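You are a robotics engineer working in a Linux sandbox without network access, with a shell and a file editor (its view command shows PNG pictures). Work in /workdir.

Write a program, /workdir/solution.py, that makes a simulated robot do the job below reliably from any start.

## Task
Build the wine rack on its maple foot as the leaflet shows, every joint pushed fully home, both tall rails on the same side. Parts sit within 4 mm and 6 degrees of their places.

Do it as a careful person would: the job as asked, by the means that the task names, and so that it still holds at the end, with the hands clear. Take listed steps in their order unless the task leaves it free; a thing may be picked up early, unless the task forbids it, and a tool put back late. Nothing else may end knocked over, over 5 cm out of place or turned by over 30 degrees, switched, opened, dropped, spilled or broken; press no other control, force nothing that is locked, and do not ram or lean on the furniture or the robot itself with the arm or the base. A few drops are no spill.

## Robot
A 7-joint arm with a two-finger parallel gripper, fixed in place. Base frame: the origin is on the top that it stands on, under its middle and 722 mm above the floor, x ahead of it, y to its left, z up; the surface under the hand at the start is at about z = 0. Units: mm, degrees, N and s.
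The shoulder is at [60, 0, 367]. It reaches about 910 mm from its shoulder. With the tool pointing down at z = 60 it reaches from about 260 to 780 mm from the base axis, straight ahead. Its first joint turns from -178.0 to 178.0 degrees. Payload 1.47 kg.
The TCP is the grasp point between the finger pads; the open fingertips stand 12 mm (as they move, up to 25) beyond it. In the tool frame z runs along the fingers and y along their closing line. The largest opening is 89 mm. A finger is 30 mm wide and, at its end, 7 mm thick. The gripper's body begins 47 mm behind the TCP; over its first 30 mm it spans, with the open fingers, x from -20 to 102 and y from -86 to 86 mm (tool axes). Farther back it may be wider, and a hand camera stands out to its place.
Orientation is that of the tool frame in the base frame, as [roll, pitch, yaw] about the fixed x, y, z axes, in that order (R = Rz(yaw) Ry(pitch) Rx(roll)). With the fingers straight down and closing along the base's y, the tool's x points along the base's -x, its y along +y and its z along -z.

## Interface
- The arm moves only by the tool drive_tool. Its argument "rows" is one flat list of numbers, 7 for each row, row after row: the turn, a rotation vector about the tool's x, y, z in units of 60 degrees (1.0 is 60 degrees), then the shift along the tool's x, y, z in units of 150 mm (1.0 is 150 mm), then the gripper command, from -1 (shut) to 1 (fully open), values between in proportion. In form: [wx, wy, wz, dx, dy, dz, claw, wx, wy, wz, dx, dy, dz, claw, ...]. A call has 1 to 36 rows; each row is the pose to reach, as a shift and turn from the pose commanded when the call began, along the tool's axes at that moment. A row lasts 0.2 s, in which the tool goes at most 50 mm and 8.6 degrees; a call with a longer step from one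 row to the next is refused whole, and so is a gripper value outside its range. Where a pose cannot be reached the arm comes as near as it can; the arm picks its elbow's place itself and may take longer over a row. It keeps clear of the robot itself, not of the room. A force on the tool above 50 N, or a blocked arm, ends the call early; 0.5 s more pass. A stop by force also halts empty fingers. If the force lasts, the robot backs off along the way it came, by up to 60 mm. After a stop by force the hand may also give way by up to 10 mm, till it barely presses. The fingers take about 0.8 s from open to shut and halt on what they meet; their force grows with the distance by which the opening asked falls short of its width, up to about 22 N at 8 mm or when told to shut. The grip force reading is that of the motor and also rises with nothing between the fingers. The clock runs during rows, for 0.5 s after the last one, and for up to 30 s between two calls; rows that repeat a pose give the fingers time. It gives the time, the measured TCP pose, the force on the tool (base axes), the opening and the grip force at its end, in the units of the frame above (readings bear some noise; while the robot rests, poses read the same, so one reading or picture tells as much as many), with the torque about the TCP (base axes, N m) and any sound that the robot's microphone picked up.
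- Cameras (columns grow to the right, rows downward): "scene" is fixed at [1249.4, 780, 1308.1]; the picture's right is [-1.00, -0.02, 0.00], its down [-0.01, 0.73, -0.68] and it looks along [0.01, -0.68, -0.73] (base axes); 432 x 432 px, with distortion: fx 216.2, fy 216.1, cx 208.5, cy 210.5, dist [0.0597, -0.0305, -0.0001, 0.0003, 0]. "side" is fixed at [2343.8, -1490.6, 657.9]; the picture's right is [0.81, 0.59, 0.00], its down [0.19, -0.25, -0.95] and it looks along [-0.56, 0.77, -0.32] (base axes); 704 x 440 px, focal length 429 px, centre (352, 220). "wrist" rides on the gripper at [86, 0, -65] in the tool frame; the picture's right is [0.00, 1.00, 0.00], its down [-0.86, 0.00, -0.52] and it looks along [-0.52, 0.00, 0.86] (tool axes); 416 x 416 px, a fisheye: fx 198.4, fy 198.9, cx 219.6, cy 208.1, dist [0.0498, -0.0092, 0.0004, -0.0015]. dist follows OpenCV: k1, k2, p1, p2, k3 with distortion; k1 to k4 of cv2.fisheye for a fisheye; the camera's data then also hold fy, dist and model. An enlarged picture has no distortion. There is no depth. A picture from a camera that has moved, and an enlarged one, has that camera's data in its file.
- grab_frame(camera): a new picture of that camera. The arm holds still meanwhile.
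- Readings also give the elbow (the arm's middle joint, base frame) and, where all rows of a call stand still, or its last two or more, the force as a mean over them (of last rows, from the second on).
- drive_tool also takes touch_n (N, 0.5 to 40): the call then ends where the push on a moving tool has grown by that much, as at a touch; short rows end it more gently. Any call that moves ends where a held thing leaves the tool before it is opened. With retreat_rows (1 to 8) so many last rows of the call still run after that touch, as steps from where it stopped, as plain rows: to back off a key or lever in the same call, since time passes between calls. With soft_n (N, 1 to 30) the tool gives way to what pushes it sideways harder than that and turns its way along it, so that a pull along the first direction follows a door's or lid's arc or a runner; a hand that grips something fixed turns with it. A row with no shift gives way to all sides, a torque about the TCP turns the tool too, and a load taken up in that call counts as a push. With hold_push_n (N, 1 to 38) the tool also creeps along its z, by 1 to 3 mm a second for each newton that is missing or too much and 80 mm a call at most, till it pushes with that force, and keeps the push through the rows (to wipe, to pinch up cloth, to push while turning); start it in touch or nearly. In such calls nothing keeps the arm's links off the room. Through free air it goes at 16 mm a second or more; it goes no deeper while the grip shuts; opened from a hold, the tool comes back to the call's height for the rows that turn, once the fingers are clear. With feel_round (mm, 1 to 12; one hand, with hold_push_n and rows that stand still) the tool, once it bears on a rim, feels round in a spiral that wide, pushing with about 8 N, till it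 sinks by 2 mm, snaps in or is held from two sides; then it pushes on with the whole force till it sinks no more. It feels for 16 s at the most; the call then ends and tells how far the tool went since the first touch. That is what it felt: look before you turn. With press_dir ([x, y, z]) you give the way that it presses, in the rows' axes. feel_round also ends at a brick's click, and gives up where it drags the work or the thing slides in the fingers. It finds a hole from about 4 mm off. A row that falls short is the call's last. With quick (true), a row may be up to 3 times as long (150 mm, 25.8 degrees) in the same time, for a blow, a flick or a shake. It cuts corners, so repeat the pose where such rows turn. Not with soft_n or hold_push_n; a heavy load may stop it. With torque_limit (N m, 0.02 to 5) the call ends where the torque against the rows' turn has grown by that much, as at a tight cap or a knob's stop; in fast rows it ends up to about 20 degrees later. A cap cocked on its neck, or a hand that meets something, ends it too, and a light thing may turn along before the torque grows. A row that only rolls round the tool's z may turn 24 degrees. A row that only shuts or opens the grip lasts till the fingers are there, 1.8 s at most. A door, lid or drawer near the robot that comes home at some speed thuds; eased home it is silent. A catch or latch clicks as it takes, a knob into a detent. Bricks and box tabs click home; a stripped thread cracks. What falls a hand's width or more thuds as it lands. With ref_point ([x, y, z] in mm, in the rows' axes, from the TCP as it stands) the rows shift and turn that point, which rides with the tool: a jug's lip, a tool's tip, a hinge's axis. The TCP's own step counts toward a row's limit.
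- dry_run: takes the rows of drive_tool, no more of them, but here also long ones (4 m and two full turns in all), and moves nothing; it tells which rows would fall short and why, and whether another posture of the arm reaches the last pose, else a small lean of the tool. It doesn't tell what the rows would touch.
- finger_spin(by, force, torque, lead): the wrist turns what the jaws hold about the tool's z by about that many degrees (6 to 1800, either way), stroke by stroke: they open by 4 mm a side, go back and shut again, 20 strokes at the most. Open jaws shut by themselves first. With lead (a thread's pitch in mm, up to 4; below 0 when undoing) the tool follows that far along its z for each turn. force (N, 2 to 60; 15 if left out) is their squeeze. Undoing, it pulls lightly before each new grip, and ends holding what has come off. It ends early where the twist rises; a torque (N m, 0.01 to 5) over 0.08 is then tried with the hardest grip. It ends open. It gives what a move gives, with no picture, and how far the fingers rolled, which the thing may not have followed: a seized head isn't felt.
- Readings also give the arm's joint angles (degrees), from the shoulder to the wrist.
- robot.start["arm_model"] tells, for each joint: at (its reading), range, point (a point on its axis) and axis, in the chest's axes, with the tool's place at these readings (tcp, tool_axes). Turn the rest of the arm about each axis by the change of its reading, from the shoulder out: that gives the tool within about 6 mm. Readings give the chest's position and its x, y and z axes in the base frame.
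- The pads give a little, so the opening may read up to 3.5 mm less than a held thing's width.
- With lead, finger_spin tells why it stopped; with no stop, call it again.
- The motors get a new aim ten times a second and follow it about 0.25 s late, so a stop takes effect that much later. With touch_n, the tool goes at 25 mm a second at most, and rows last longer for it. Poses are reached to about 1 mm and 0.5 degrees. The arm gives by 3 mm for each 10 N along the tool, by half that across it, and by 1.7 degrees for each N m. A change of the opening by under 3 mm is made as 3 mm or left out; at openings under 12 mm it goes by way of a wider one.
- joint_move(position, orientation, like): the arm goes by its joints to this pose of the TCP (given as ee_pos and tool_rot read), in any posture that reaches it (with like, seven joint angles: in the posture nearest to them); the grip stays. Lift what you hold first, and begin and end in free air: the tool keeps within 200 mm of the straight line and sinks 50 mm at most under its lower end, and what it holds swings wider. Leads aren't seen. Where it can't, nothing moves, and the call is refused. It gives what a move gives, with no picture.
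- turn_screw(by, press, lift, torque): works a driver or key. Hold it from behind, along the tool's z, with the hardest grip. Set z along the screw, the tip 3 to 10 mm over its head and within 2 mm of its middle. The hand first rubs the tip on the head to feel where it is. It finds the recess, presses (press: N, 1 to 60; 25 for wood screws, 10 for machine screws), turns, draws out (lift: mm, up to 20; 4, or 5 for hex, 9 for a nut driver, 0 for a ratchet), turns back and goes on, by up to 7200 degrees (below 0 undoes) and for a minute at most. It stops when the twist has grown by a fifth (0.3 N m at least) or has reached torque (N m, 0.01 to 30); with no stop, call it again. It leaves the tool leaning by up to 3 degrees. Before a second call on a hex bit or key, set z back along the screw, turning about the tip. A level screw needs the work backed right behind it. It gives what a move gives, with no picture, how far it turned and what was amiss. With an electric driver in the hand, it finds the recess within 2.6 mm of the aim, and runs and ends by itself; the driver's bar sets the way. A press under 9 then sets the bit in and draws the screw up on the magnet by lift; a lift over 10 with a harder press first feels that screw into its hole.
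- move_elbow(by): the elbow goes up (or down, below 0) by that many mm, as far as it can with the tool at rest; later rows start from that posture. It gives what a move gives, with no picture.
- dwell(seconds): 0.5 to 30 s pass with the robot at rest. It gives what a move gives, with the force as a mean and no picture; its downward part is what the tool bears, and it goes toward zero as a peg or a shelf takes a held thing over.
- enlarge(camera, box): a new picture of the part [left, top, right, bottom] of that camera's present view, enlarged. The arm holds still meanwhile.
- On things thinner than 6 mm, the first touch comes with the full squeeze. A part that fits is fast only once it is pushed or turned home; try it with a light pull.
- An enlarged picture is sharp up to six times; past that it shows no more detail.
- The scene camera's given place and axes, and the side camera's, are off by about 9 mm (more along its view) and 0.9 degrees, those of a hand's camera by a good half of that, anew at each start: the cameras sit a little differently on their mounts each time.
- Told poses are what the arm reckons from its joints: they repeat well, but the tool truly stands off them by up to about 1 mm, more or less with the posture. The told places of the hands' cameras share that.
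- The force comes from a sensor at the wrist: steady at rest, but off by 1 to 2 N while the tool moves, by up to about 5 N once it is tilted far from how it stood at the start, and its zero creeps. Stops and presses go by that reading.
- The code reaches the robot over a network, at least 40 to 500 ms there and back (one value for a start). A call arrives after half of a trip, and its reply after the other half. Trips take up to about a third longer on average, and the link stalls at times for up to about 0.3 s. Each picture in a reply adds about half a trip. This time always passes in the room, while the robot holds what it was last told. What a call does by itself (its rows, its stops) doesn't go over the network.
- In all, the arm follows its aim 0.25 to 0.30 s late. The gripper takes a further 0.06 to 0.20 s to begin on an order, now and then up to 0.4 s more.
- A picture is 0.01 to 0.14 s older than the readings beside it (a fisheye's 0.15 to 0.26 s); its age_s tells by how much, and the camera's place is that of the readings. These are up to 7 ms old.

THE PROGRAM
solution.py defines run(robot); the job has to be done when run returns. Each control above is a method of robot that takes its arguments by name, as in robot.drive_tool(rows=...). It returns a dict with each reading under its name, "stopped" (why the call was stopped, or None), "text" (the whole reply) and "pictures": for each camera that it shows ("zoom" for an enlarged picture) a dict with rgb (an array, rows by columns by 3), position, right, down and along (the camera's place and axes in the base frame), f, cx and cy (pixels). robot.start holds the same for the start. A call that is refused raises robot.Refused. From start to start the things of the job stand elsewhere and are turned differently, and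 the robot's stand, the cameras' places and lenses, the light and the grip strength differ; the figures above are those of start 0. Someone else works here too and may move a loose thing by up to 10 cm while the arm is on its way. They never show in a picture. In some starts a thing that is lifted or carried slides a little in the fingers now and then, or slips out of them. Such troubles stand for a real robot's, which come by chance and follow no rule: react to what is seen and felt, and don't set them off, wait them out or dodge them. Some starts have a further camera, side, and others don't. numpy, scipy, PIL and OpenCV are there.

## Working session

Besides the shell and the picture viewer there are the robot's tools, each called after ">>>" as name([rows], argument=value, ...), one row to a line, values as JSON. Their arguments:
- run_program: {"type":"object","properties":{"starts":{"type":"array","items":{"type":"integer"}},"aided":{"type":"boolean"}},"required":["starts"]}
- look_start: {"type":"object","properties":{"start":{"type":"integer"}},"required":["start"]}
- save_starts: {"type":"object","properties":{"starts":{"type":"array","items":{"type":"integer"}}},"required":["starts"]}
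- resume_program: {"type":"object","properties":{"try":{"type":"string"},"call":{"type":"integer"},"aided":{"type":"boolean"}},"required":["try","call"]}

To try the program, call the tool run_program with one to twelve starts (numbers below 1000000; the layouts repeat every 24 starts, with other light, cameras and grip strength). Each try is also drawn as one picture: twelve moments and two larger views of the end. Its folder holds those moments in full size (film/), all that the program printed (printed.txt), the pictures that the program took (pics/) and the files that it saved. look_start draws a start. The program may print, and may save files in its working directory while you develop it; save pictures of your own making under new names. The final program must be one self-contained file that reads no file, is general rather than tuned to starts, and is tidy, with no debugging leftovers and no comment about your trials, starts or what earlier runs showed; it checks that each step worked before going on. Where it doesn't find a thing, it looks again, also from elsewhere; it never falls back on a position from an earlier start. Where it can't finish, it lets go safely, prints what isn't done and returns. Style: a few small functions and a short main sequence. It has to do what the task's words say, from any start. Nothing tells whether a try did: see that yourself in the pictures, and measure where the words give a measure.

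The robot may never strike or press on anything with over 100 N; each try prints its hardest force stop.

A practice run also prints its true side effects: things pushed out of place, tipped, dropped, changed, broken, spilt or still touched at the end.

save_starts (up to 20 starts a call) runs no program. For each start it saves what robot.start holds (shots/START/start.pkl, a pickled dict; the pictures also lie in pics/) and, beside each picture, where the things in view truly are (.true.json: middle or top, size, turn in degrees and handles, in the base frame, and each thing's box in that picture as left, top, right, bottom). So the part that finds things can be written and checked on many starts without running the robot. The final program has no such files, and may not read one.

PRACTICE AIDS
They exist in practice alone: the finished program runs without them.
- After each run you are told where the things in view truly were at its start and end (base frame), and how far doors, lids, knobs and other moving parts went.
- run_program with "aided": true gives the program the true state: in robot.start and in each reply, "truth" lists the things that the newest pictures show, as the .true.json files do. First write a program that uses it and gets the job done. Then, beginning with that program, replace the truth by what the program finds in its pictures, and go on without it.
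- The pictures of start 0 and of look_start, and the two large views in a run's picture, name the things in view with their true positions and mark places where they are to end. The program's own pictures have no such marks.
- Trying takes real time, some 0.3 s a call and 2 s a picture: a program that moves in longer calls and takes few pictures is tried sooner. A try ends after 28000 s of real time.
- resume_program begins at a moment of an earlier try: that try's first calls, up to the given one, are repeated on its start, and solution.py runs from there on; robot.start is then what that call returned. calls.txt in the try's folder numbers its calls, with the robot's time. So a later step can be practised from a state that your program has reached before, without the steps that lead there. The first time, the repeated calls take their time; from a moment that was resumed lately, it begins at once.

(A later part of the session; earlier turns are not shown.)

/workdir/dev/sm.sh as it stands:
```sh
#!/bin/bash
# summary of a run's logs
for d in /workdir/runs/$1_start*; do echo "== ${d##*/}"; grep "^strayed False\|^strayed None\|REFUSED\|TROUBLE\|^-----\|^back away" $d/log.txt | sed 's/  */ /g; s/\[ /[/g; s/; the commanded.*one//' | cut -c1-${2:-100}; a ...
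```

>>> run_program(starts=[3109,3110,3111,3112,3113,3114,3115,3116,3123,3126,3127,3131])

```text
start 3109: the program ran to its end; ended at 939 s after 662 calls; force stops 0; side effects: none; picture: runs/097_start3109/film.png
truly, at the start (base frame, mm): tall notched rail middle [375.0, -585.0, 45.0], turned 180.0 degrees; low scalloped rail middle [375.0, -641.0, 35.0], turned 180.0 degrees; notched maple runner middle [375.0, -200.0, 25.0], turned 90.0 degrees; tall notched rail middle [375.0, -697.0, 45.0], turned 180.0 degrees; low scalloped rail middle [389.0, -767.0, 37.0], turned -9.0 degrees; notched maple runner middle [375.0, -143.0, 25.0], turned 90.0 degrees; turned walnut post middle [480.0, -22.0, 89.0], turned 90.0 degrees; red finial middle [295.0, -100.0, 27.0], turned 92.0 degrees; turned walnut post middle [410.0, -22.0, 89.0], turned 90.0 degrees; red finial middle [383.0, -65.0, 27.0], turned -59.0 degrees; turned walnut post middle [340.0, -22.0, 89.0], turned 90.0 degrees; red finial middle [185.0, 20.0, 12.0], turned -91.0 degrees; turned walnut post middle [270.0, -22.0, 89.0], turned 90.0 degrees; red finial middle [492.0, -252.0, 27.0], turned 5.0 degrees; wine rack leaflet middle [55.0, -446.0, 133.0], turned 97.0 degrees; maple rack foot middle [345.0, -390.0, 25.0], turned 90.0 degrees
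truly, at the end (base frame, mm): tall notched rail middle [402.0, -386.0, 45.0], turned 89.0 degrees; low scalloped rail middle [282.0, -385.0, 35.0], turned 89.0 degrees; notched maple runner middle [341.0, -516.0, 146.0], turned 90.0 degrees; tall notched rail middle [402.0, -386.0, 166.0], turned -91.0 degrees; low scalloped rail middle [282.0, -385.0, 156.0], turned 89.0 degrees; notched maple runner middle [343.0, -256.0, 146.0], turned 90.0 degrees; turned walnut post middle [434.0, -516.0, 97.0], turned 31.0 degrees; red finial middle [248.0, -515.0, 174.0], turned 91.0 degrees; turned walnut post middle [436.0, -256.0, 97.0], turned 59.0 degrees; red finial middle [436.0, -256.0, 174.0], turned 1.0 degrees; turned walnut post middle [248.0, -515.0, 97.0], turned 13.0 degrees; red finial middle [251.0, -255.0, 174.0], turned 164.0 degrees; turned walnut post middle [250.0, -255.0, 97.0], turned 31.0 degrees; red finial middle [434.0, -516.0, 174.0], turned 5.0 degrees; maple rack foot middle [342.0, -385.0, 25.0], turned 89.0 degrees; wine rack parts board middle [373.0, -387.0, 15.0], turned 90.0 degrees
Trying again: the rack is not where it was
The rack is built.

start 3110: the program ran to its end; ended at 1375 s after 876 calls; force stops 0; side effects: wr finial1 on the floor; picture: runs/097_start3110/film.png
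truly, at the start (base frame, mm): tall notched rail middle [375.0, -585.0, 45.0], turned 180.0 degrees; low scalloped rail middle [375.0, -641.0, 35.0], turned 180.0 degrees; notched maple runner middle [375.0, -200.0, 25.0], turned 90.0 degrees; tall notched rail middle [375.0, -697.0, 45.0], turned 180.0 degrees; low scalloped rail middle [375.0, -753.0, 35.0], turned 180.0 degrees; notched maple runner middle [375.0, -143.0, 25.0], turned 90.0 degrees; turned walnut post middle [480.0, -22.0, 89.0], turned 90.0 degrees; red finial middle [549.0, -238.0, 15.0], turned -154.0 degrees; turned walnut post middle [410.0, -22.0, 89.0], turned 90.0 degrees; red finial middle [549.0, -352.0, 15.0], turned -15.0 degrees; turned walnut post middle [340.0, -22.0, 89.0], turned 90.0 degrees; red finial middle [508.0, -284.0, 27.0], turned -108.0 degrees; turned walnut post middle [270.0, -22.0, 89.0], turned 90.0 degrees; red finial middle [201.0, -234.0, 15.0], turned -66.0 degrees; maple rack foot middle [345.0, -390.0, 25.0], turned 90.0 degrees; wine rack parts board middle [375.0, -390.0, 15.0], turned 90.0 degrees
truly, at the end (base frame, mm): tall notched rail middle [403.0, -389.0, 45.0], turned 90.0 degrees; low scalloped rail middle [283.0, -389.0, 35.0], turned 90.0 degrees; notched maple runner middle [344.0, -519.0, 146.0], turned 90.0 degrees; tall notched rail middle [403.0, -389.0, 166.0], turned -90.0 degrees; low scalloped rail middle [284.0, -389.0, 156.0], turned -90.0 degrees; notched maple runner middle [343.0, -259.0, 146.0], turned 90.0 degrees; turned walnut post middle [436.0, -519.0, 97.0], turned 30.0 degrees; red finial middle [437.0, -258.0, 174.0], turned -158.0 degrees; turned walnut post middle [436.0, -259.0, 97.0], turned 60.0 degrees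; red finial middle [1042.0, -341.0, -710.0], turned -156.0 degrees; turned walnut post middle [251.0, -519.0, 97.0], turned 13.0 degrees; red finial middle [437.0, -519.0, 174.0], turned -89.0 degrees; turned walnut post middle [250.0, -259.0, 97.0], turned 31.0 degrees; red finial middle [251.0, -519.0, 174.0], turned -83.0 degrees; maple rack foot middle [343.0, -388.0, 25.0], turned 90.0 degrees; wine rack parts board middle [375.0, -390.0, 15.0], turned 90.0 degrees
Trying again: no finial is to be had
Trying again: no finial is to be had
Trying again: a finial is not in the fingers
Trying again: no finial is to be had
Trying again: no finial is to be had
Trying again: no finial is to be had
Trying again: no finial is to be had
Trying again: no finial is to be had
Trying again: no finial is to be had
Trying again: a finial is not where it was
Trying again: no finial is to be had
Trying again: a finial is not where it was
Not fitted: 1 x finial

start 3111: the program ran to its end; ended at 742 s after 507 calls; force stops 0; side effects: none; picture: runs/097_start3111/film.png
truly, at the start (base frame, mm): tall notched rail middle [679.0, -148.0, 45.0], turned -135.0 degrees; low scalloped rail middle [718.0, -188.0, 35.0], turned -135.0 degrees; notched maple runner middle [406.0, 124.0, 25.0], turned 135.0 degrees; tall notched rail middle [758.0, -228.0, 45.0], turned -135.0 degrees; low scalloped rail middle [798.0, -267.0, 35.0], turned -135.0 degrees; notched maple runner middle [366.0, 164.0, 25.0], turned 135.0 degrees; turned walnut post middle [355.0, 324.0, 89.0], turned 135.0 degrees; red finial middle [197.0, 117.0, 27.0], turned 66.0 degrees; turned walnut post middle [305.0, 274.0, 89.0], turned 135.0 degrees; red finial middle [591.0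, 96.0, 27.0], turned -62.0 degrees; turned walnut post middle [256.0, 225.0, 89.0], turned 135.0 degrees; red finial middle [506.0, 224.0, 27.0], turned 150.0 degrees; turned walnut post middle [206.0, 175.0, 89.0], turned 135.0 degrees; red finial middle [306.0, 169.0, 27.0], turned -167.0 degrees; wine rack leaflet middle [337.0, -306.0, 133.0], turned 137.0 degrees
truly, at the end (base frame, mm): tall notched rail middle [561.0, 10.0, 45.0], turned 135.0 degrees; low scalloped rail middle [476.0, -74.0, 35.0], turned 135.0 degrees; notched maple runner middle [610.0, -124.0, 146.0], turned 135.0 degrees; tall notched rail middle [561.0, 10.0, 166.0], turned -45.0 degrees; low scalloped rail middle [476.0, -74.0, 156.0], turned -45.0 degrees; notched maple runner middle [427.0, 60.0, 146.0], turned 135.0 degrees; turned walnut post middle [676.0, -58.0, 97.0], turned 90.0 degrees; red finial middle [361.0, -6.0, 174.0], turned 127.0 degrees; turned walnut post middle [492.0, 126.0, 97.0], turned 105.0 degrees; red finial middle [676.0, -58.0, 174.0], turned -43.0 degrees; turned walnut post middle [544.0, -190.0, 97.0], turned 76.0 degrees; red finial middle [492.0, 126.0, 174.0], turned 147.0 degrees; turned walnut post middle [361.0, -6.0, 97.0], turned 91.0 degrees; red finial middle [544.0, -189.0, 174.0], turned -167.0 degrees; maple rack foot middle [518.0, -32.0, 25.0], turned 135.0 degrees; wine rack parts board middle [541.0, -11.0, 15.0], turned 135.0 degrees
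The rack is built.

start 3112: the program ran to its end; ended at 952 s after 608 calls; force stops 0; side effects: none; picture: runs/097_start3112/film.png
truly, at the start (base frame, mm): tall notched rail middle [375.0, -585.0, 45.0], turned 180.0 degrees; low scalloped rail middle [375.0, -641.0, 35.0], turned 180.0 degrees; notched maple runner middle [375.0, -200.0, 25.0], turned 90.0 degrees; tall notched rail middle [375.0, -697.0, 45.0], turned 180.0 degrees; low scalloped rail middle [375.0, -753.0, 35.0], turned 180.0 degrees; notched maple runner middle [375.0, -143.0, 25.0], turned 90.0 degrees; turned walnut post middle [480.0, -22.0, 89.0], turned 90.0 degrees; red finial middle [514.0, -117.0, 27.0], turned -68.0 degrees; turned walnut post middle [410.0, -22.0, 89.0], turned 90.0 degrees; red finial middle [190.0, -194.0, 12.0], turned -106.0 degrees; turned walnut post middle [340.0, -22.0, 89.0], turned 90.0 degrees; red finial middle [466.0, -104.0, 27.0], turned 10.0 degrees; turned walnut post middle [270.0, -22.0, 89.0], turned 90.0 degrees; red finial middle [423.0, -76.0, 27.0], turned -153.0 degrees; maple rack foot middle [345.0, -390.0, 25.0], turned 90.0 degrees; wine rack parts board middle [375.0, -390.0, 15.0], turned 90.0 degrees
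truly, at the end (base frame, mm): tall notched rail middle [403.0, -390.0, 45.0], turned 90.0 degrees; low scalloped rail middle [283.0, -389.0, 35.0], turned 90.0 degrees; notched maple runner middle [342.0, -519.0, 146.0], turned 90.0 degrees; tall notched rail middle [403.0, -389.0, 166.0], turned -90.0 degrees; low scalloped rail middle [283.0, -389.0, 156.0], turned -90.0 degrees; notched maple runner middle [344.0, -259.0, 146.0], turned 90.0 degrees; turned walnut post middle [435.0, -520.0, 97.0], turned 31.0 degrees; red finial middle [437.0, -260.0, 174.0], turned -67.0 degrees; turned walnut post middle [437.0, -260.0, 97.0], turned 60.0 degrees; red finial middle [436.0, -519.0, 174.0], turned -118.0 degrees; turned walnut post middle [249.0, -519.0, 97.0], turned 15.0 degrees; red finial middle [249.0, -518.0, 174.0], turned 10.0 degrees; turned walnut post middle [251.0, -258.0, 97.0], turned 33.0 degrees; red finial middle [251.0, -259.0, 174.0], turned -92.0 degrees; maple rack foot middle [343.0, -389.0, 25.0], turned 90.0 degrees; wine rack parts board middle [375.0, -390.0, 15.0], turned 90.0 degrees
Trying again: a finial has turned in the fingers
The rack is built.

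start 3113: the program ran to its end; ended at 783 s after 527 calls; force stops 0; side effects: none; picture: runs/097_start3113/film.png
truly, at the start (base frame, mm): tall notched rail middle [375.0, -585.0, 45.0], turned 180.0 degrees; low scalloped rail middle [375.0, -641.0, 35.0], turned 180.0 degrees; notched maple runner middle [375.0, -200.0, 25.0], turned 90.0 degrees; tall notched rail middle [375.0, -697.0, 45.0], turned 180.0 degrees; low scalloped rail middle [375.0, -753.0, 35.0], turned 180.0 degrees; notched maple runner middle [375.0, -143.0, 25.0], turned 90.0 degrees; turned walnut post middle [480.0, -22.0, 89.0], turned 90.0 degrees; red finial middle [513.0, -205.0, 27.0], turned 108.0 degrees; turned walnut post middle [410.0, -22.0, 89.0], turned 90.0 degrees; red finial middle [502.0, -405.0, 27.0], turned 131.0 degrees; turned walnut post middle [340.0, -22.0, 89.0], turned 90.0 degrees; red finial middle [427.0, 34.0, 12.0], turned 169.0 degrees; turned walnut post middle [270.0, -22.0, 89.0], turned 90.0 degrees; red finial middle [237.0, -115.0, 27.0], turned 72.0 degrees; maple rack foot middle [345.0, -390.0, 25.0], turned 90.0 degrees; wine rack parts board middle [375.0, -390.0, 15.0], turned 90.0 degrees
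truly, at the end (base frame, mm): tall notched rail middle [404.0, -388.0, 45.0], turned 90.0 degrees; low scalloped rail middle [284.0, -389.0, 35.0], turned 90.0 degrees; notched maple runner middle [346.0, -518.0, 146.0], turned 90.0 degrees; tall notched rail middle [405.0, -388.0, 166.0], turned -90.0 degrees; low scalloped rail middle [285.0, -389.0, 156.0], turned -90.0 degrees; notched maple runner middle [344.0, -259.0, 146.0], turned 90.0 degrees; turned walnut post middle [439.0, -518.0, 97.0], turned 38.0 degrees; red finial middle [437.0, -257.0, 174.0], turned 122.0 degrees; turned walnut post middle [437.0, -258.0, 97.0], turned 59.0 degrees; red finial middle [439.0, -518.0, 174.0], turned 160.0 degrees; turned walnut post middle [253.0, -519.0, 97.0], turned 13.0 degrees; red finial middle [251.0, -259.0, 174.0], turned -135.0 degrees; turned walnut post middle [251.0, -259.0, 97.0], turned 39.0 degrees; red finial middle [254.0, -519.0, 174.0], turned 77.0 degrees; maple rack foot middle [345.0, -388.0, 25.0], turned 90.0 degrees; wine rack parts board middle [375.0, -390.0, 15.0], turned 90.0 degrees
The rack is built.

start 3114: the program ran to its end; ended at 1022 s after 571 calls; force stops 0; side effects: none; picture: runs/097_start3114/film.png
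truly, at the start (base frame, mm): tall notched rail middle [375.0, -585.0, 45.0], turned 180.0 degrees; low scalloped rail middle [375.0, -641.0, 35.0], turned -180.0 degrees; notched maple runner middle [375.0, -200.0, 25.0], turned 90.0 degrees; tall notched rail middle [375.0, -697.0, 45.0], turned 180.0 degrees; low scalloped rail middle [375.0, -753.0, 35.0], turned -180.0 degrees; notched maple runner middle [375.0, -143.0, 25.0], turned 90.0 degrees; turned walnut post middle [480.0, -22.0, 89.0], turned 90.0 degrees; red finial middle [520.0, -179.0, 27.0], turned 78.0 degrees; turned walnut post middle [410.0, -22.0, 89.0], turned 90.0 degrees; red finial middle [534.0, -306.0, 27.0], turned -160.0 degrees; turned walnut post middle [340.0, -22.0, 89.0], turned 90.0 degrees; red finial middle [529.0, -52.0, 27.0], turned -168.0 degrees; turned walnut post middle [270.0, -22.0, 89.0], turned 90.0 degrees; red finial middle [188.0, -101.0, 12.0], turned -118.0 degrees; maple rack foot middle [345.0, -390.0, 25.0], turned 90.0 degrees; wine rack parts board middle [375.0, -390.0, 15.0], turned 90.0 degrees
truly, at the end (base frame, mm): tall notched rail middle [405.0, -388.0, 45.0], turned 90.0 degrees; low scalloped rail middle [285.0, -388.0, 35.0], turned 90.0 degrees; notched maple runner middle [345.0, -518.0, 146.0], turned 90.0 degrees; tall notched rail middle [405.0, -388.0, 166.0], turned -90.0 degrees; low scalloped rail middle [285.0, -388.0, 156.0], turned -90.0 degrees; notched maple runner middle [345.0, -258.0, 146.0], turned 90.0 degrees; turned walnut post middle [438.0, -518.0, 97.0], turned 31.0 degrees; red finial middle [438.0, -258.0, 174.0], turned 81.0 degrees; turned walnut post middle [438.0, -258.0, 97.0], turned 60.0 degrees;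 red finial middle [438.0, -518.0, 174.0], turned -143.0 degrees; turned walnut post middle [252.0, -519.0, 97.0], turned 14.0 degrees; red finial middle [253.0, -519.0, 174.0], turned 179.0 degrees; turned walnut post middle [252.0, -258.0, 97.0], turned 31.0 degrees; red finial middle [252.0, -258.0, 174.0], turned -157.0 degrees; maple rack foot middle [345.0, -388.0, 25.0], turned 90.0 degrees; wine rack parts board middle [375.0, -390.0, 15.0], turned 90.0 degrees
Trying again: a runner is not where it was
The rack is built.

start 3115: the program ran to its end; ended at 923 s after 563 calls; force stops 0; side effects: none; picture: runs/097_start3115/film.png
truly, at the start (base frame, mm): tall notched rail middle [375.0, -535.0, 45.0], turned 180.0 degrees; low scalloped rail middle [375.0, -591.0, 35.0], turned 180.0 degrees; notched maple runner middle [375.0, -150.0, 25.0], turned 90.0 degrees; tall notched rail middle [375.0, -647.0, 45.0], turned 180.0 degrees; low scalloped rail middle [375.0, -703.0, 35.0], turned 180.0 degrees; notched maple runner middle [554.0, -146.0, 13.0], turned 178.0 degrees; turned walnut post middle [480.0, 28.0, 89.0], turned 90.0 degrees; red finial middle [510.0, -323.0, 27.0], turned -134.0 degrees; turned walnut post middle [410.0, 28.0, 89.0], turned 90.0 degrees; red finial middle [266.0, -86.0, 27.0], turned 87.0 degrees; turned walnut post middle [340.0, 28.0, 89.0], turned 90.0 degrees; red finial middle [450.0, -64.0, 27.0], turned 40.0 degrees; turned walnut post middle [270.0, 28.0, 89.0], turned 90.0 degrees; red finial middle [459.0, -114.0, 27.0], turned 180.0 degrees; maple rack foot middle [345.0, -340.0, 25.0], turned 90.0 degrees; wine rack parts board middle [375.0, -340.0, 15.0], turned 90.0 degrees
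truly, at the end (base frame, mm): tall notched rail middle [404.0, -339.0, 45.0], turned 90.0 degrees; low scalloped rail middle [284.0, -338.0, 35.0], turned 90.0 degrees; notched maple runner middle [345.0, -208.0, 146.0], turned -90.0 degrees; tall notched rail middle [404.0, -339.0, 166.0], turned 90.0 degrees; low scalloped rail middle [284.0, -338.0, 156.0], turned -90.0 degrees; notched maple runner middle [344.0, -468.0, 146.0], turned -90.0 degrees; turned walnut post middle [437.0, -469.0, 97.0], turned 45.0 degrees; red finial middle [437.0, -468.0, 174.0], turned -120.0 degrees; turned walnut post middle [438.0, -209.0, 97.0], turned 60.0 degrees; red finial middle [251.0, -208.0, 174.0], turned 75.0 degrees; turned walnut post middle [251.0, -468.0, 97.0], turned 14.0 degrees; red finial middle [252.0, -468.0, 174.0], turned 43.0 degrees; turned walnut post middle [252.0, -208.0, 97.0], turned 32.0 degrees; red finial middle [438.0, -208.0, 174.0], turned -176.0 degrees; maple rack foot middle [344.0, -338.0, 25.0], turned 90.0 degrees; wine rack parts board middle [375.0, -340.0, 15.0], turned 90.0 degrees
Trying again: the arm was stopped on its way: the held thing left the tool; the commanded pose is now the measured one
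The rack is built.

start 3116: the program ran to its end; ended at 1029 s after 672 calls; force stops 0; side effects: none; picture: runs/097_start3116/film.png
truly, at the start (base frame, mm): tall notched rail middle [375.0, -585.0, 45.0], turned 180.0 degrees; low scalloped rail middle [375.0, -641.0, 35.0], turned 180.0 degrees; notched maple runner middle [375.0, -200.0, 25.0], turned 90.0 degrees; tall notched rail middle [375.0, -697.0, 45.0], turned 180.0 degrees; low scalloped rail middle [375.0, -753.0, 35.0], turned 180.0 degrees; notched maple runner middle [430.0, -82.0, 25.0], turned -80.0 degrees; turned walnut post middle [480.0, -22.0, 89.0], turned 90.0 degrees; red finial middle [534.0, -148.0, 27.0], turned 120.0 degrees; turned walnut post middle [410.0, -22.0, 89.0], turned 90.0 degrees; red finial middle [356.0, 24.0, 15.0], turned 0.0 degrees; turned walnut post middle [340.0, -22.0, 89.0], turned 90.0 degrees; red finial middle [532.0, -218.0, 27.0], turned -154.0 degrees; turned walnut post middle [270.0, -22.0, 89.0], turned 90.0 degrees; red finial middle [183.0, -11.0, 12.0], turned -64.0 degrees; wine rack leaflet middle [25.0, -350.0, 133.0], turned 77.0 degrees; maple rack foot middle [345.0, -390.0, 25.0], turned 90.0 degrees
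truly, at the end (base frame, mm): tall notched rail middle [404.0, -389.0, 45.0], turned 90.0 degrees; low scalloped rail middle [284.0, -388.0, 35.0], turned 90.0 degrees; notched maple runner middle [343.0, -519.0, 146.0], turned 90.0 degrees; tall notched rail middle [404.0, -389.0, 166.0], turned -90.0 degrees; low scalloped rail middle [284.0, -388.0, 156.0], turned -90.0 degrees; notched maple runner middle [345.0, -259.0, 146.0], turned -90.0 degrees; turned walnut post middle [436.0, -519.0, 97.0], turned 21.0 degrees; red finial middle [439.0, -260.0, 174.0], turned 119.0 degrees; turned walnut post middle [438.0, -259.0, 97.0], turned 60.0 degrees; red finial middle [250.0, -518.0, 174.0], turned 60.0 degrees; turned walnut post middle [250.0, -518.0, 97.0], turned 13.0 degrees; red finial middle [436.0, -519.0, 174.0], turned -138.0 degrees; turned walnut post middle [252.0, -258.0, 97.0], turned 30.0 degrees; red finial middle [252.0, -258.0, 174.0], turned 41.0 degrees; maple rack foot middle [344.0, -388.0, 25.0], turned 90.0 degrees; wine rack parts board middle [375.0, -390.0, 15.0], turned 90.0 degrees
Trying again: a runner is not in the fingers
Trying again: the arm was stopped on its way: stopped in row 3: the held thing left the tool; the commanded pose is now the measured one
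The rack is built.

start 3123: the program ran to its end; ended at 1462 s after 834 calls; force stops 0; side effects: none; picture: runs/097_start3123/film.png
truly, at the start (base frame, mm): tall notched rail middle [679.0, -148.0, 45.0], turned -135.0 degrees; low scalloped rail middle [718.0, -188.0, 35.0], turned -135.0 degrees; notched maple runner middle [588.0, 147.0, 25.0], turned -145.0 degrees; tall notched rail middle [758.0, -228.0, 45.0], turned -135.0 degrees; low scalloped rail middle [798.0, -267.0, 35.0], turned -135.0 degrees; notched maple runner middle [366.0, 164.0, 25.0], turned 135.0 degrees; turned walnut post middle [355.0, 324.0, 89.0], turned 135.0 degrees; red finial middle [474.0, 184.0, 27.0], turned 138.0 degrees; turned walnut post middle [305.0, 274.0, 89.0], turned 135.0 degrees; red finial middle [376.0, 369.0, 27.0], turned 160.0 degrees; turned walnut post middle [256.0, 225.0, 89.0], turned 135.0 degrees; red finial middle [269.0, 53.0, 27.0], turned 178.0 degrees; turned walnut post middle [206.0, 175.0, 89.0], turned 135.0 degrees; red finial middle [259.0, 155.0, 27.0], turned -8.0 degrees; maple rack foot middle [520.0, -32.0, 25.0], turned 135.0 degrees; wine rack parts board middle [541.0, -11.0, 15.0], turned 135.0 degrees
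truly, at the end (base frame, mm): tall notched rail middle [560.0, 11.0, 45.0], turned 135.0 degrees; low scalloped rail middle [475.0, -74.0, 35.0], turned 135.0 degrees; notched maple runner middle [609.0, -123.0, 146.0], turned -45.0 degrees; tall notched rail middle [560.0, 11.0, 166.0], turned -45.0 degrees; low scalloped rail middle [475.0, -74.0, 156.0], turned -45.0 degrees; notched maple runner middle [426.0, 61.0, 146.0], turned 135.0 degrees; turned walnut post middle [675.0, -57.0, 97.0], turned 91.0 degrees; red finial middle [675.0, -57.0, 174.0], turned 109.0 degrees; turned walnut post middle [492.0, 127.0, 97.0], turned 105.0 degrees; red finial middle [491.0, 127.0, 174.0], turned 143.0 degrees; turned walnut post middle [543.0, -189.0, 97.0], turned 75.0 degrees; red finial middle [269.0, 53.0, 27.0], turned 178.0 degrees; turned walnut post middle [360.0, -5.0, 97.0], turned 91.0 degrees; red finial middle [544.0, -188.0, 174.0], turned -38.0 degrees; maple rack foot middle [517.0, -31.0, 25.0], turned 135.0 degrees; wine rack parts board middle [541.0, -10.0, 15.0], turned 135.0 degrees
Trying again: no finial is to be had
Trying again: no finial is to be had
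Trying again: no finial is to be had
Trying again: no finial is to be had
Trying again: no finial is to be had
Trying again: no finial is to be had
Trying again: no finial is to be had
Trying again: no finial is to be had
Trying again: no finial is to be had
Trying again: no finial is to be had
Trying again: no finial is to be had
Trying again: no finial is to be had
Not fitted: 1 x finial

start 3126: the program ran to its end; ended at 807 s after 486 calls; force stops 0; side effects: none; picture: runs/097_start3126/film.png
truly, at the start (base frame, mm): tall notched rail middle [679.0, -148.0, 45.0], turned -135.0 degrees; low scalloped rail middle [718.0, -188.0, 35.0], turned -135.0 degrees; notched maple runner middle [406.0, 124.0, 25.0], turned 135.0 degrees; tall notched rail middle [758.0, -228.0, 45.0], turned -135.0 degrees; low scalloped rail middle [798.0, -267.0, 35.0], turned -135.0 degrees; notched maple runner middle [366.0, 164.0, 25.0], turned 135.0 degrees; turned walnut post middle [355.0, 324.0, 89.0], turned 135.0 degrees; red finial middle [439.0, 291.0, 27.0], turned 23.0 degrees; turned walnut post middle [305.0, 274.0, 89.0], turned 135.0 degrees; red finial middle [601.0, 86.0, 27.0], turned 148.0 degrees; turned walnut post middle [256.0, 225.0, 89.0], turned 135.0 degrees; red finial middle [246.0, 130.0, 27.0], turned -134.0 degrees; turned walnut post middle [206.0, 175.0, 89.0], turned 135.0 degrees; red finial middle [521.0, 168.0, 27.0], turned -113.0 degrees
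truly, at the end (base frame, mm): tall notched rail middle [561.0, 12.0, 45.0], turned 135.0 degrees; low scalloped rail middle [476.0, -73.0, 35.0], turned 135.0 degrees; notched maple runner middle [611.0, -123.0, 146.0], turned 135.0 degrees; tall notched rail middle [562.0, 12.0, 166.0], turned -45.0 degrees; low scalloped rail middle [477.0, -73.0, 156.0], turned -45.0 degrees; notched maple runner middle [428.0, 61.0, 146.0], turned 135.0 degrees; turned walnut post middle [677.0, -57.0, 97.0], turned 91.0 degrees; red finial middle [545.0, -188.0, 174.0], turned 10.0 degrees; turned walnut post middle [493.0, 127.0, 97.0], turned 105.0 degrees; red finial middle [677.0, -57.0, 174.0], turned 164.0 degrees; turned walnut post middle [545.0, -188.0, 97.0], turned 78.0 degrees; red finial middle [361.0, -4.0, 174.0], turned -146.0 degrees; turned walnut post middle [362.0, -4.0, 97.0], turned 90.0 degrees; red finial middle [493.0, 127.0, 174.0], turned -84.0 degrees; maple rack foot middle [519.0, -31.0, 25.0], turned 135.0 degrees; wine rack parts board middle [541.0, -10.0, 15.0], turned 135.0 degrees
The rack is built.

start 3127: the program ran to its end; ended at 880 s after 562 calls; force stops 0; side effects: none; picture: runs/097_start3127/film.png
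truly, at the start (base frame, mm): tall notched rail middle [679.0, -148.0, 45.0], turned -135.0 degrees; low scalloped rail middle [718.0, -188.0, 35.0], turned -135.0 degrees; notched maple runner middle [406.0, 124.0, 25.0], turned 135.0 degrees; tall notched rail middle [758.0, -228.0, 45.0], turned -135.0 degrees; low scalloped rail middle [798.0, -267.0, 35.0], turned -135.0 degrees; notched maple runner middle [366.0, 164.0, 25.0], turned 135.0 degrees; turned walnut post middle [355.0, 324.0, 89.0], turned 135.0 degrees; red finial middle [541.0, 154.0, 27.0], turned -122.0 degrees; turned walnut post middle [305.0, 274.0, 89.0], turned 135.0 degrees; red finial middle [305.0, -20.0, 15.0], turned 134.0 degrees; turned walnut post middle [256.0, 225.0, 89.0], turned 135.0 degrees; red finial middle [385.0, 292.0, 27.0], turned -176.0 degrees; turned walnut post middle [206.0, 175.0, 89.0], turned 135.0 degrees; red finial middle [255.0, 58.0, 27.0], turned -164.0 degrees; maple rack foot middle [520.0, -32.0, 25.0], turned 135.0 degrees; wine rack parts board middle [541.0, -11.0, 15.0], turned 135.0 degrees
truly, at the end (base frame, mm): tall notched rail middle [561.0, 11.0, 45.0], turned 135.0 degrees; low scalloped rail middle [476.0, -73.0, 35.0], turned 135.0 degrees; notched maple runner middle [611.0, -123.0, 146.0], turned 135.0 degrees; tall notched rail middle [561.0, 12.0, 166.0], turned -45.0 degrees; low scalloped rail middle [476.0, -73.0, 156.0], turned -45.0 degrees; notched maple runner middle [427.0, 61.0, 146.0], turned 135.0 degrees; turned walnut post middle [677.0, -57.0, 97.0], turned 91.0 degrees; red finial middle [677.0, -57.0, 174.0], turned -108.0 degrees; turned walnut post middle [493.0, 127.0, 97.0], turned 104.0 degrees; red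 finial middle [546.0, -188.0, 174.0], turned -175.0 degrees; turned walnut post middle [545.0, -188.0, 97.0], turned 77.0 degrees; red finial middle [493.0, 127.0, 174.0], turned -117.0 degrees; turned walnut post middle [361.0, -5.0, 97.0], turned 90.0 degrees; red finial middle [361.0, -5.0, 174.0], turned -158.0 degrees; maple rack foot middle [519.0, -31.0, 25.0], turned 135.0 degrees; wine rack parts board middle [541.0, -11.0, 15.0], turned 135.0 degrees
Trying again: a finial is not where it was
The rack is built.

start 3131: the program ran to its end; ended at 1171 s after 602 calls; force stops 0; side effects: none; picture: runs/097_start3131/film.png
truly, at the start (base frame, mm): tall notched rail middle [679.0, -148.0, 45.0], turned -135.0 degrees; low scalloped rail middle [718.0, -188.0, 35.0], turned -135.0 degrees; notched maple runner middle [406.0, 124.0, 25.0], turned 135.0 degrees; tall notched rail middle [758.0, -228.0, 45.0], turned -135.0 degrees; low scalloped rail middle [798.0, -267.0, 35.0], turned -135.0 degrees; notched maple runner middle [366.0, 164.0, 25.0], turned 135.0 degrees; turned walnut post middle [355.0, 324.0, 89.0], turned 135.0 degrees; red finial middle [559.0, 134.0, 27.0], turned 135.0 degrees; turned walnut post middle [305.0, 274.0, 89.0], turned 135.0 degrees; red finial middle [407.0, 340.0, 27.0], turned 78.0 degrees; turned walnut post middle [256.0, 225.0, 89.0], turned 135.0 degrees; red finial middle [535.0, 214.0, 27.0], turned 37.0 degrees; turned walnut post middle [206.0, 175.0, 89.0], turned 135.0 degrees; red finial middle [224.0, 83.0, 27.0], turned 100.0 degrees; maple rack foot middle [520.0, -32.0, 25.0], turned 135.0 degrees; wine rack parts board middle [541.0, -11.0, 15.0], turned 135.0 degrees
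truly, at the end (base frame, mm): tall notched rail middle [560.0, 12.0, 45.0], turned 135.0 degrees; low scalloped rail middle [475.0, -73.0, 35.0], turned 135.0 degrees; notched maple runner middle [610.0, -122.0, 146.0], turned 135.0 degrees; tall notched rail middle [560.0, 12.0, 166.0], turned -45.0 degrees; low scalloped rail middle [476.0, -73.0, 156.0], turned -45.0 degrees; notched maple runner middle [426.0, 61.0, 146.0], turned 135.0 degrees; turned walnut post middle [675.0, -56.0, 97.0], turned 90.0 degrees; red finial middle [676.0, -56.0, 174.0], turned 120.0 degrees; turned walnut post middle [491.0, 127.0, 97.0], turned 105.0 degrees; red finial middle [545.0, -188.0, 174.0], turned 60.0 degrees; turned walnut post middle [544.0, -188.0, 97.0], turned 77.0 degrees; red finial middle [491.0, 127.0, 174.0], turned 37.0 degrees; turned walnut post middle [360.0, -5.0, 97.0], turned 90.0 degrees; red finial middle [360.0, -5.0, 174.0], turned -90.0 degrees; maple rack foot middle [517.0, -31.0, 25.0], turned 135.0 degrees; wine rack parts board middle [541.0, -11.0, 15.0], turned 135.0 degrees
Trying again: the arm was stopped on its way: the held thing left the tool; the commanded pose is now the measured one
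The rack is built.
```

```bash
cd /workdir; dev/sm.sh 097 150 | uniq -f2 | cut -c1-170; grep -H NOTE runs/097_*/log.txt | cut -c1-150; echo; sed -n '/^===== runner/,$p' runs/097_start3110/log.txt | grep -v "^  fit\|^gentle\|^support\|^rests\|^entered" | sed -n '20,120p' | cut -c1-190
```

```text
== 097_start3109
----- low rail [45. -377. 24.] True [134.81 1.54 -53.62 -49.19 -7.49 171.55] 28 55 0 28 35 0 488.7
----- finial [-159. 411. -1.] False [-19.72 0.34 -12.85 149. 6.76 86.08] 44 55 0 44 55 0 732.3
TROUBLE 803.1 [-109. 126. 216.] the rack is not where it was
finial down 12.04;== 097_start3110
----- finial [-144. 156. 2.] True [-6. 0. -27.5 0. 0. 0. ] 40 35 0 28 55 0 194.3
----- low rail [30. -362. 24.] True [-44.81 -5.03 -54.54 -16.07 31.78 -4.61] 32 55 0 32 55 0 537.0
TROUBLE 727.4 [-93. -129. 228.] no finial is to be had
TROUBLE 780.0 [17. 281. 220.] no finial is to be had
TROUBLE 885.7 [199. 59. 80.] a finial is not in the fingers
TROUBLE 926.2 [11. 391. 220.] no finial is to be had
TROUBLE 985.0 [17. 282. 220.] no finial is to be had
TROUBLE 1038.0 [16. 281. 220.] no finial is to be had
TROUBLE 1086.4 [17. 282. 220.] no finial is to be had
TROUBLE 1135.8 [17. 282. 221.] no finial is to be had
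TROUBLE 1179.5 [16. 281. 221.] no finial is to be had
TROUBLE 1247.6 [-54. 131. 223.] a finial is not where it was
TROUBLE 1288.3 [17. 281. 220.] no finial is to be had
TROUBLE 1371.1 [-46. 131. 216.] a finial is not where it was
== 097_start3111
----- finial [-154. 195. -1.] False [-19.15 -0.32 -15.64 125.88 23.35 88.65] 50 35 0 50 55 0 199.0
----- low rail [30. -362. 23.] True [-44.81 -5.03 -54.54 -16.07 31.78 -4.61] 32 55 0 32 55 0 551.8
TROUBLE 817.3 [-89. 133. 219.] a finial has turned in the fingers
== 097_start3113
----- low rail [30. -363. 24.] True [-44.81 -5.03 -54.54 -16.07 31.78 -4.61] 32 55 0 32 55 0 502.3
----- finial [81. 425. -2.] False [-15.5 -0. -15.06 3.28 89.74 3.31] 30 55 0 42 55 0 694.0
== 097_start3114
TROUBLE 439.2 [30. 190. 84.] a runner is not where it was
----- low rail [31. -362. 24.] True [-44.81 -5.03 -54.54 -16.07 31.78 -4.61] 32 55 0 32 55 0 679.1
----- finial [-157. 288. -1.] False [-19.55 -0.03 -14.49 -149.74 2.06 -96.05] 41 55 0 41 55 0 914.2
== 097_start3115
TROUBLE 477.5 [-1. 190. 86.] the arm was stopped on its way: the held thing left the tool
finial down 12.28;== 097_start3116
TROUBLE 392.1 [30. 190. 83.] a runner is not in the fingers
----- low rail [31. -363. 24.] True [-44.81 -5.03 -54.54 -16.07 31.78 -4.61] 32 55 0 32 55 0 599.2
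----- finial [-161. 380. -1.] False [-19.54 -0.18 -14.41 -139.33 13.17 -88.83] 47 55 -42 47 55 -28 804.1
TROUBLE 881.4 [2. 290. 186.] the arm was stopped on its way: stopped in row 3: the held thing left the tool
----- finial [33. 338. 11.] False [-19.15 -0.57 -14.94 59.48 60.5 42.02] 50 55 0 50 55 0 927.0
finial down 11.94;== 097_start3123
TROUBLE 657.4 [-84. -132. 230.] no finial is to be had
TROUBLE 727.0 [23. 317. 221.] no finial is to be had
TROUBLE 799.9 [-10. 421. 221.] no finial is to be had
TROUBLE 873.2 [-9. 421. 221.] no finial is to be had
TROUBLE 945.7 [23. 316. 221.] no finial is to be had
TROUBLE 1088.4 [23. 317. 222.] no finial is to be had
TROUBLE 1155.8 [22. 316. 220.] no finial is to be had
TROUBLE 1221.0 [23. 317. 221.] no finial is to be had
TROUBLE 1284.5 [22. 314. 221.] no finial is to be had
TROUBLE 1356.2 [23. 317. 221.] no finial is to be had
TROUBLE 1427.9 [24. 317. 221.] no finial is to be had
== 097_start3126
----- finial [-145. 160. 2.] True [-0.54 -0.31 -42.65 5.24 -19.54 29.69] 40 35 0 30 55 0 209.9
TROUBLE 660.1 [90. 295. 82.] a finial is not where it was
== 097_start3131
TROUBLE 920.4 [-139. 289. 134.] the arm was stopped on its way: the held thing left the tool
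----- finial [-229. 172. -1.] False [-18.55 -0.51 -14.83 -75.78 65.26 -99.03] 40 55 -42 50 55 0 986.3
----- finial [-227. 173. -0.] False [-18.55 -0.54 -14.89 -69.14 72.9 -90.15] 42 55 -42 48 55 0 1036.1
finial down 11.92;
runs/097_start3110/log.txt:NOTE 883.8 [-29.  42.  -4. 108. -82.  20. 120.] {'heard': 'thud'}
runs/097_start3116/log.txt:NOTE 881.4 [-25.  16.  -1. 123.   9.  85. -12.] {'heard': 'thud'}
runs/097_start3131/log.txt:NOTE 920.4 [ -69.   42.   82.  150.  -30.   77. -116.] {'heard': 'thud'}

lifted 12.1 [ 0.1  0.1 -1.3] 25.71 26.0 504.7
in hand [-1.01  0.67  0.74 -0.04  0.02 -0.14] 0.85 [-1.22  0.67  0.91 -0.04  0.17 -0.13] 0.85 12.1
down 1.09 [-0.19 -0.38 -1.08 -0.28  0.28 -0.12] [0.5 0.6 0.3] 12.1 stopped in row 1: 
pushed 1.19 [ 0.9 -0.1  0.5]
verify [ 0.07  0.2   1.   -0.02  0.14  0.07] 0.99 [0.99 0.99 0.8  0.67 0.62 0.82 0.35 0.28 0.83 0.33 0.33 0.31 0.3  0.23 0.35 0.32 0.25]
----- low rail [  30. -362.   24.] True [-44.81  -5.03 -54.54 -16.07  31.78  -4.61] 32 55 0 32 55 0 537.0
inspect low rail [-0.85  0.42 -0.11 -0.16 -0.23 -0.03] 0.88
gripped 12.8 27.8 [-2.4 12.3  4.4]
lifted 12.1 [ 0.  -0.5 -0.7] 25.8 26.0 560.2
set down [-1.02  0.88  1.87  0.    0.2  -0.01] [0.3 0.  1.1]
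inspect low rail [-0.2   0.6   1.58  0.04 -0.22  0.02] 0.87
===== low rail [  30. -279.   23.] True [  0.56   0.   -38.55   0.    15.    -0.  ] 28 55 0 28 55 0 571.4
inspect low rail [ 1.21 -0.27  0.83 -0.13  0.47 -0.02] 0.87
gripped 12.1 27.6 [0.1 0.1 1.1]
lifted 12.1 [ 0.1  0.5 -1. ] 25.91 26.0 584.2
in hand [-0.43  0.2  -0.5  -0.01  0.03 -0.2 ] 0.9 [-0.44  0.2  -0.5  -0.01  0.13 -0.2 ] 0.9 12.1
down 1.02 [ 0.44 -0.38 -0.94 -0.03  0.06  0.1 ] [0.3 0.6 0.3] 12.1 stopped in row 1: 
pushed 1.02 [0.7 0.5 0. ]
verify [-1.22 -0.85  0.12 -0.1   0.05  0.02] 0.93 [0.93 0.92 0.28 0.27 0.28 0.49 0.43 0.48 0.6  0.35 0.24 0.33 0.36 0.32 0.46 0.3  0.35]
===== finial [163. 106.  16.] True [ -0.36  -0.21 -29.73   2.62  -9.77  29.92] 40 55 0 34 55 0 615.9
inspect finial [-0.87  0.87 -1.19  0.07  0.09 -0.  ] 0.95
gripped 23.1 28.1 [-0.1  0.3 -0.1]
lifted 23.1 [-0.1  0.  -0.5] 25.23 26.0 634.1
in hand [-0.16  0.55 -0.2  -0.01  0.    0.  ] 0.95 [-0.54  0.56 -0.32 -0.    0.88  0.  ] 0.95 23.1
down -0.85 [-0.16  0.06  0.89 -0.2  -0.1   0.04] [-0.3  1.3  2.9] 23.1 None
pushed -0.85 [-0.4  0.4  0.7]
verify [-0.17 -0.13 -0.09  0.03  0.08  0.  ] 0.94 [0.94 0.28 0.14 0.18 0.14]
===== finial [203. 151.   2.] True [  2.19   0.   -31.72   0.   -30.    -0.  ] 40 55 0 40 55 0 655.8
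inspect finial [-0.83  1.36  0.07 -0.03 -0.    0.  ] 0.96
gripped 23.6 28.2 [ 0.1 -1.3  2.8]
lifted 23.6 [-0.7 -0.2 -1.6] 26.13 26.0 671.1
in hand [ 0.54  0.45 -0.63 -0.    0.    0.  ] 0.97 [ 0.41  0.47 -0.54 -0.    1.38  0.  ] 0.97 23.6
down 0.26 [ 0.16 -0.13 -0.39  0.07 -0.   -0.04] [0.2 0.6 0.3] 23.6 stopped in row 15:
pushed 0.16 [ 0.5  0.3 -0.8]
verify [-0.2   0.1   0.32 -0.03  0.    0.  ] 0.96 [0.96 0.25 0.18 0.12 0.09]
===== finial [121. 295.  14.] True [ -0.   -0.  -27.5  -0.   -0.   -0. ] 40 55 0 40 55 0 690.1
inspect finial [-0.08  0.14  0.22  0.03 -0.02  0.  ] 0.93
gripped 23.6 28.1 [0.2 0.1 0.5]
lifted 23.6 [ 0.  -0.2 -0.3] 25.01 26.0 705.7
in hand [-0.63  0.27  0.39 -0.    0.   -0.  ] 0.93 [-0.81  0.27  0.33 -0.    0.48 -0.  ] 0.94 23.6
down -1.84 [-0.14 -0.16  1.84 -0.2  -0.    0.  ] [-0.7  0.6  2.2] 23.6 None
pushed -1.84 [-0.2  0.1  0.5]
verify [ 0.32  0.04 -1.22  0.06  0.03  0.  ] 0.93 [0.93 0.5  0.33 0.25 0.33]
TROUBLE 727.4 [ -93. -129.  228.] no finial is to be had
rack [ 0.79  0.23  0.34  0.05 -0.19  0.16] [0.85 0.86 0.22 0.24 0.23 0.22]
leaflet [-230.    -50.    -12.     -1.88  -26.96   -7.85] 359.0 192
swarm finial [ 494.99  529.57   11.63    0.     -0.12 -134.59] 0.32
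seen finial [ 203.93   39.12   14.6     0.17 -179.87   -0.02] [ 548.61 -352.41   26.6 ] 0.65
TROUBLE 780.0 [ 17. 281. 220.] no finial is to be had
rack [ 0.54  0.24  0.34  0.05 -0.19  0.09] [0.84 0.85 0.25 0.23 0.48 0.69]
leaflet [-230.    -50.    -12.     -1.88  -26.96   -7.85] 446.0 192
swarm finial [ 495.48  530.09   11.81    0.     -3.7  -132.03] 0.29
seen finial [203.86  37.87 -13.9   -0.04  -0.01   0.11] [ 548.53 -353.66   -1.9 ] 0.87
===== finial [204.  38.   1.] True [ -0.97  -3.6  -43.17 -22.86  29.8   72.51] 28 55 0 40 55 0 843.8
inspect finial [ 0.58  1.3   0.41  0.   -0.    0.  ] 0.92
gripped 0.0 22.5 [ 0.1 -0.3  0. ]
NOTE 883.8 [-29.  42.  -4. 108. -82.  20. 120.] {'heard': 'thud'}
lifted 0.0 [-0.2  0.   0.1] 25.8 26.0 883.8
TROUBLE 885.7 [199.  59.  80.] a finial is not in the fingers
rack [ 0.75  0.42  0.34  0.05 -0.19  0.12] [0.82 0.82 0.25 0.23 0.24 0.71]
leaflet [-230.    -50.    -12.     -1.88  -26.96   -7.85] 459.0 192
TROUBLE 926.2 [ 11. 391. 220.] no finial is to be had
rack [ 0.03 -0.06  0.    0.   -0.    0.11] [0.87 0.87 0.2  0.22 0.21 0.22]
leaflet [-230.    -50.    -12.     -1.88  -26.96   -7.85] 322.0 192
TROUBLE 985.0 [ 17. 282. 220.] no finial is to be had
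rack [ 0.12 -0.05  0.    0.   -0.    0.12] [0.88 0.87 0.19 0.22 0.2  0.23]
leaflet [-230.    -50.    -12.     -1.88  -26.96   -7.85] 311.0 192
TROUBLE 1038.0 [ 16. 281. 220.] no finial is to be had
rack [ 0.22  0.35  0.34  0.05 -0.19  0.17] [0.84 0.85 0.23 0.23 0.25 0.22]
leaflet [-230.    -50.    -12.     -1.88  -26.96   -7.85] 435.0 192
TROUBLE 1086.4 [ 17. 282. 220.] no finial is to be had
rack [ 0.48  0.16  0.34  0.05 -0.19  0.24] [0.85 0.86 0.23 0.22 0.24 0.22]
leaflet [-230.    -50.    -12.     -1.88  -26.96   -7.85] 442.0 192
TROUBLE 1135.8 [ 17. 282. 221.] no finial is to be had
rack [ 0.53  0.18  0.34  0.05 -0.19  0.18] [0.86 0.87 0.23 0.22 0.22 0.23]
leaflet [-230.    -50.    -12.     -1.88  -26.96   -7.85] 341.0 192
TROUBLE 1179.5 [ 16. 281. 221.] no finial is to be had
rack [ 0.52  0.52  0.34  0.05 -0.19  0.12] [0.84 0.85 0.22 0.22 0.21 0.23]
leaflet [-230.    -50.    -12.     -1.88  -26.96   -7.85] 332.0 192
seen finial [-95.16 131.6  146.26  -0.     0.01   0.11] [ 249.69 -259.37  158.26] 0.64
===== finial [-95. 132. 161.] True [   9.73    0.    -31.67   54.13    0.   -171.67] 40 55 0 40 55 0 1222.8
inspect finial [-13.63  -0.37   5.68  -0.58  90.01   0.58] 0.54
TROUBLE 1247.6 [-54. 131. 223.] a finial is not where it was
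rack [ 0.7   0.2   0.34  0.05 -0.19  0.19] [0.84 0.85 0.24 0.23 0.22 0.24]
leaflet [-230.    -50.    -12.     -1.88  -26.96   -7.85] 351.0 192
TROUBLE 1288.3 [ 17. 281. 220.] no finial is to be had
rack [ 0.44  0.32  0.34  0.05 -0.19  0.07] [0.83 0.85 0.22 0.22 0.21 0.24]
leaflet [-230.    -50.    -12.     -1.88  -26.96   -7.85] 354.0 192
seen finial [-97.6  131.92 146.47  -0.     0.     0.11] [ 247.25 -259.05  158.47] 0.66
===== finial [-98. 132. 161.] True [  12.72   -0.    -30.93   68.88    0.   -166.3 ] 40 55 0 40 55 0 1339.2
inspect finial [ 0.26 -0.34 -9.17  0.01 -0.    0.  ] 0.51
TROUBLE 1371.1 [-46. 131. 216.] a finial is not where it was
```

```bash
cd /workdir; for r in 097_start3123 096_start3099; do echo == $r; grep "^=====\|^-----\|TROUBLE" runs/$r/log.txt | sed -n '9,18p' | sed 's/  */ /g' | cut -c1-150; done; grep -A12 "TROUBLE" runs/097_start3123/log.txt | head -14 | cut -c1-150
```

```text
== 097_start3123
===== tall rail [ 31. -306. 33.] True [ 0.56 0. -58.15 -0. 15. 0. ] 28 55 0 28 55 0 436.2
===== low rail [ 31. -361. 24.] True [-45.73 -1.83 -39.52 -5.81 34.97 -1.83] 28 55 0 28 55 0 487.2
===== finial [121. 184. 16.] True [ -0.16 0.6 -31.15 -13.08 -17.05 -74.19] 40 55 0 40 55 0 542.9
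===== finial [182. 383. 17.] True [ 0. 0. -27.5 -0. 0. -45. ] 40 55 0 40 55 0 583.8
===== finial [-51. 315. 17.] True [ -0.3 0.3 -29.73 -3.93 -9.48 -44.88] 40 55 0 28 55 0 619.7
TROUBLE 657.4 [ -84. -132. 230.] no finial is to be had
TROUBLE 727.0 [ 23. 317. 221.] no finial is to be had
TROUBLE 799.9 [-10. 421. 221.] no finial is to be had
TROUBLE 873.2 [ -9. 421. 221.] no finial is to be had
TROUBLE 945.7 [ 23. 316. 221.] no finial is to be had
== 096_start3099
===== tall rail [ 30. -306. 34.] True [ 0.56 -0. -58.15 -0. 15. -0. ] 28 55 0 28 55 0 471.1
===== low rail [ 30. -362. 24.] True [-45.73 -1.83 -39.52 -5.81 34.97 -1.83] 28 55 0 28 55 0 526.6
===== finial [120. 185. 15.] True [ -0.16 0.6 -31.15 -13.08 -17.05 -74.19] 40 55 0 40 55 0 584.1
===== finial [183. 386. 15.] True [ -0. 0. -27.5 -0. 0. -45. ] 40 55 0 40 55 0 633.4
===== finial [-117. 237. 15.] True [ -0.54 0.31 -31.15 -5.24 -19.54 -29.69] 40 55 0 30 55 0 671.6
===== finial [-52. 316. 16.] True [ -0.3 0.3 -29.73 -3.93 -9.48 -44.88] 34 55 0 28 55 -42 724.1
TROUBLE 657.4 [ -84. -132.  230.] no finial is to be had
rack [-0.63 -0.86  0.    0.   -0.    0.03] [0.92 0.88 0.32 0.32 0.31 0.33]
leaflet [-210.   30.  -12.   -0.  -27.   -0.] 419.0 192
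seen finial [-114.83  235.71   25.01  -68.97 -166.2    -0.1 ] [269.43  53.87  37.01] 0.81
TROUBLE 727.0 [ 23. 317. 221.] no finial is to be had
rack [-0.82 -0.43  0.    0.   -0.    0.03] [0.89 0.85 0.35 0.59 0.56 0.36]
leaflet [-210.   30.  -12.   -0.  -27.   -0.] 480.0 192
seen finial [-115.42  235.96   24.57  -68.96 -166.18   -0.09] [268.83  53.63  36.57] 0.77
TROUBLE 799.9 [-10. 421. 221.] no finial is to be had
rack [-0.96  0.49  0.    0.   -0.   -0.  ] [0.89 0.86 0.32 0.63 0.32 0.57]
leaflet [-210.   30.  -12.   -0.  -27.   -0.] 475.0 192
seen finial [-115.91  236.03   24.23  -68.96 -166.16   -0.07] [268.44  53.33  36.23] 0.76
TROUBLE 873.2 [ -9. 421. 221.] no finial is to be had
rack [-0.93 -1.28  0.    0.   -0.    0.04] [0.91 0.88 0.33 0.32 0.31 0.31]
```

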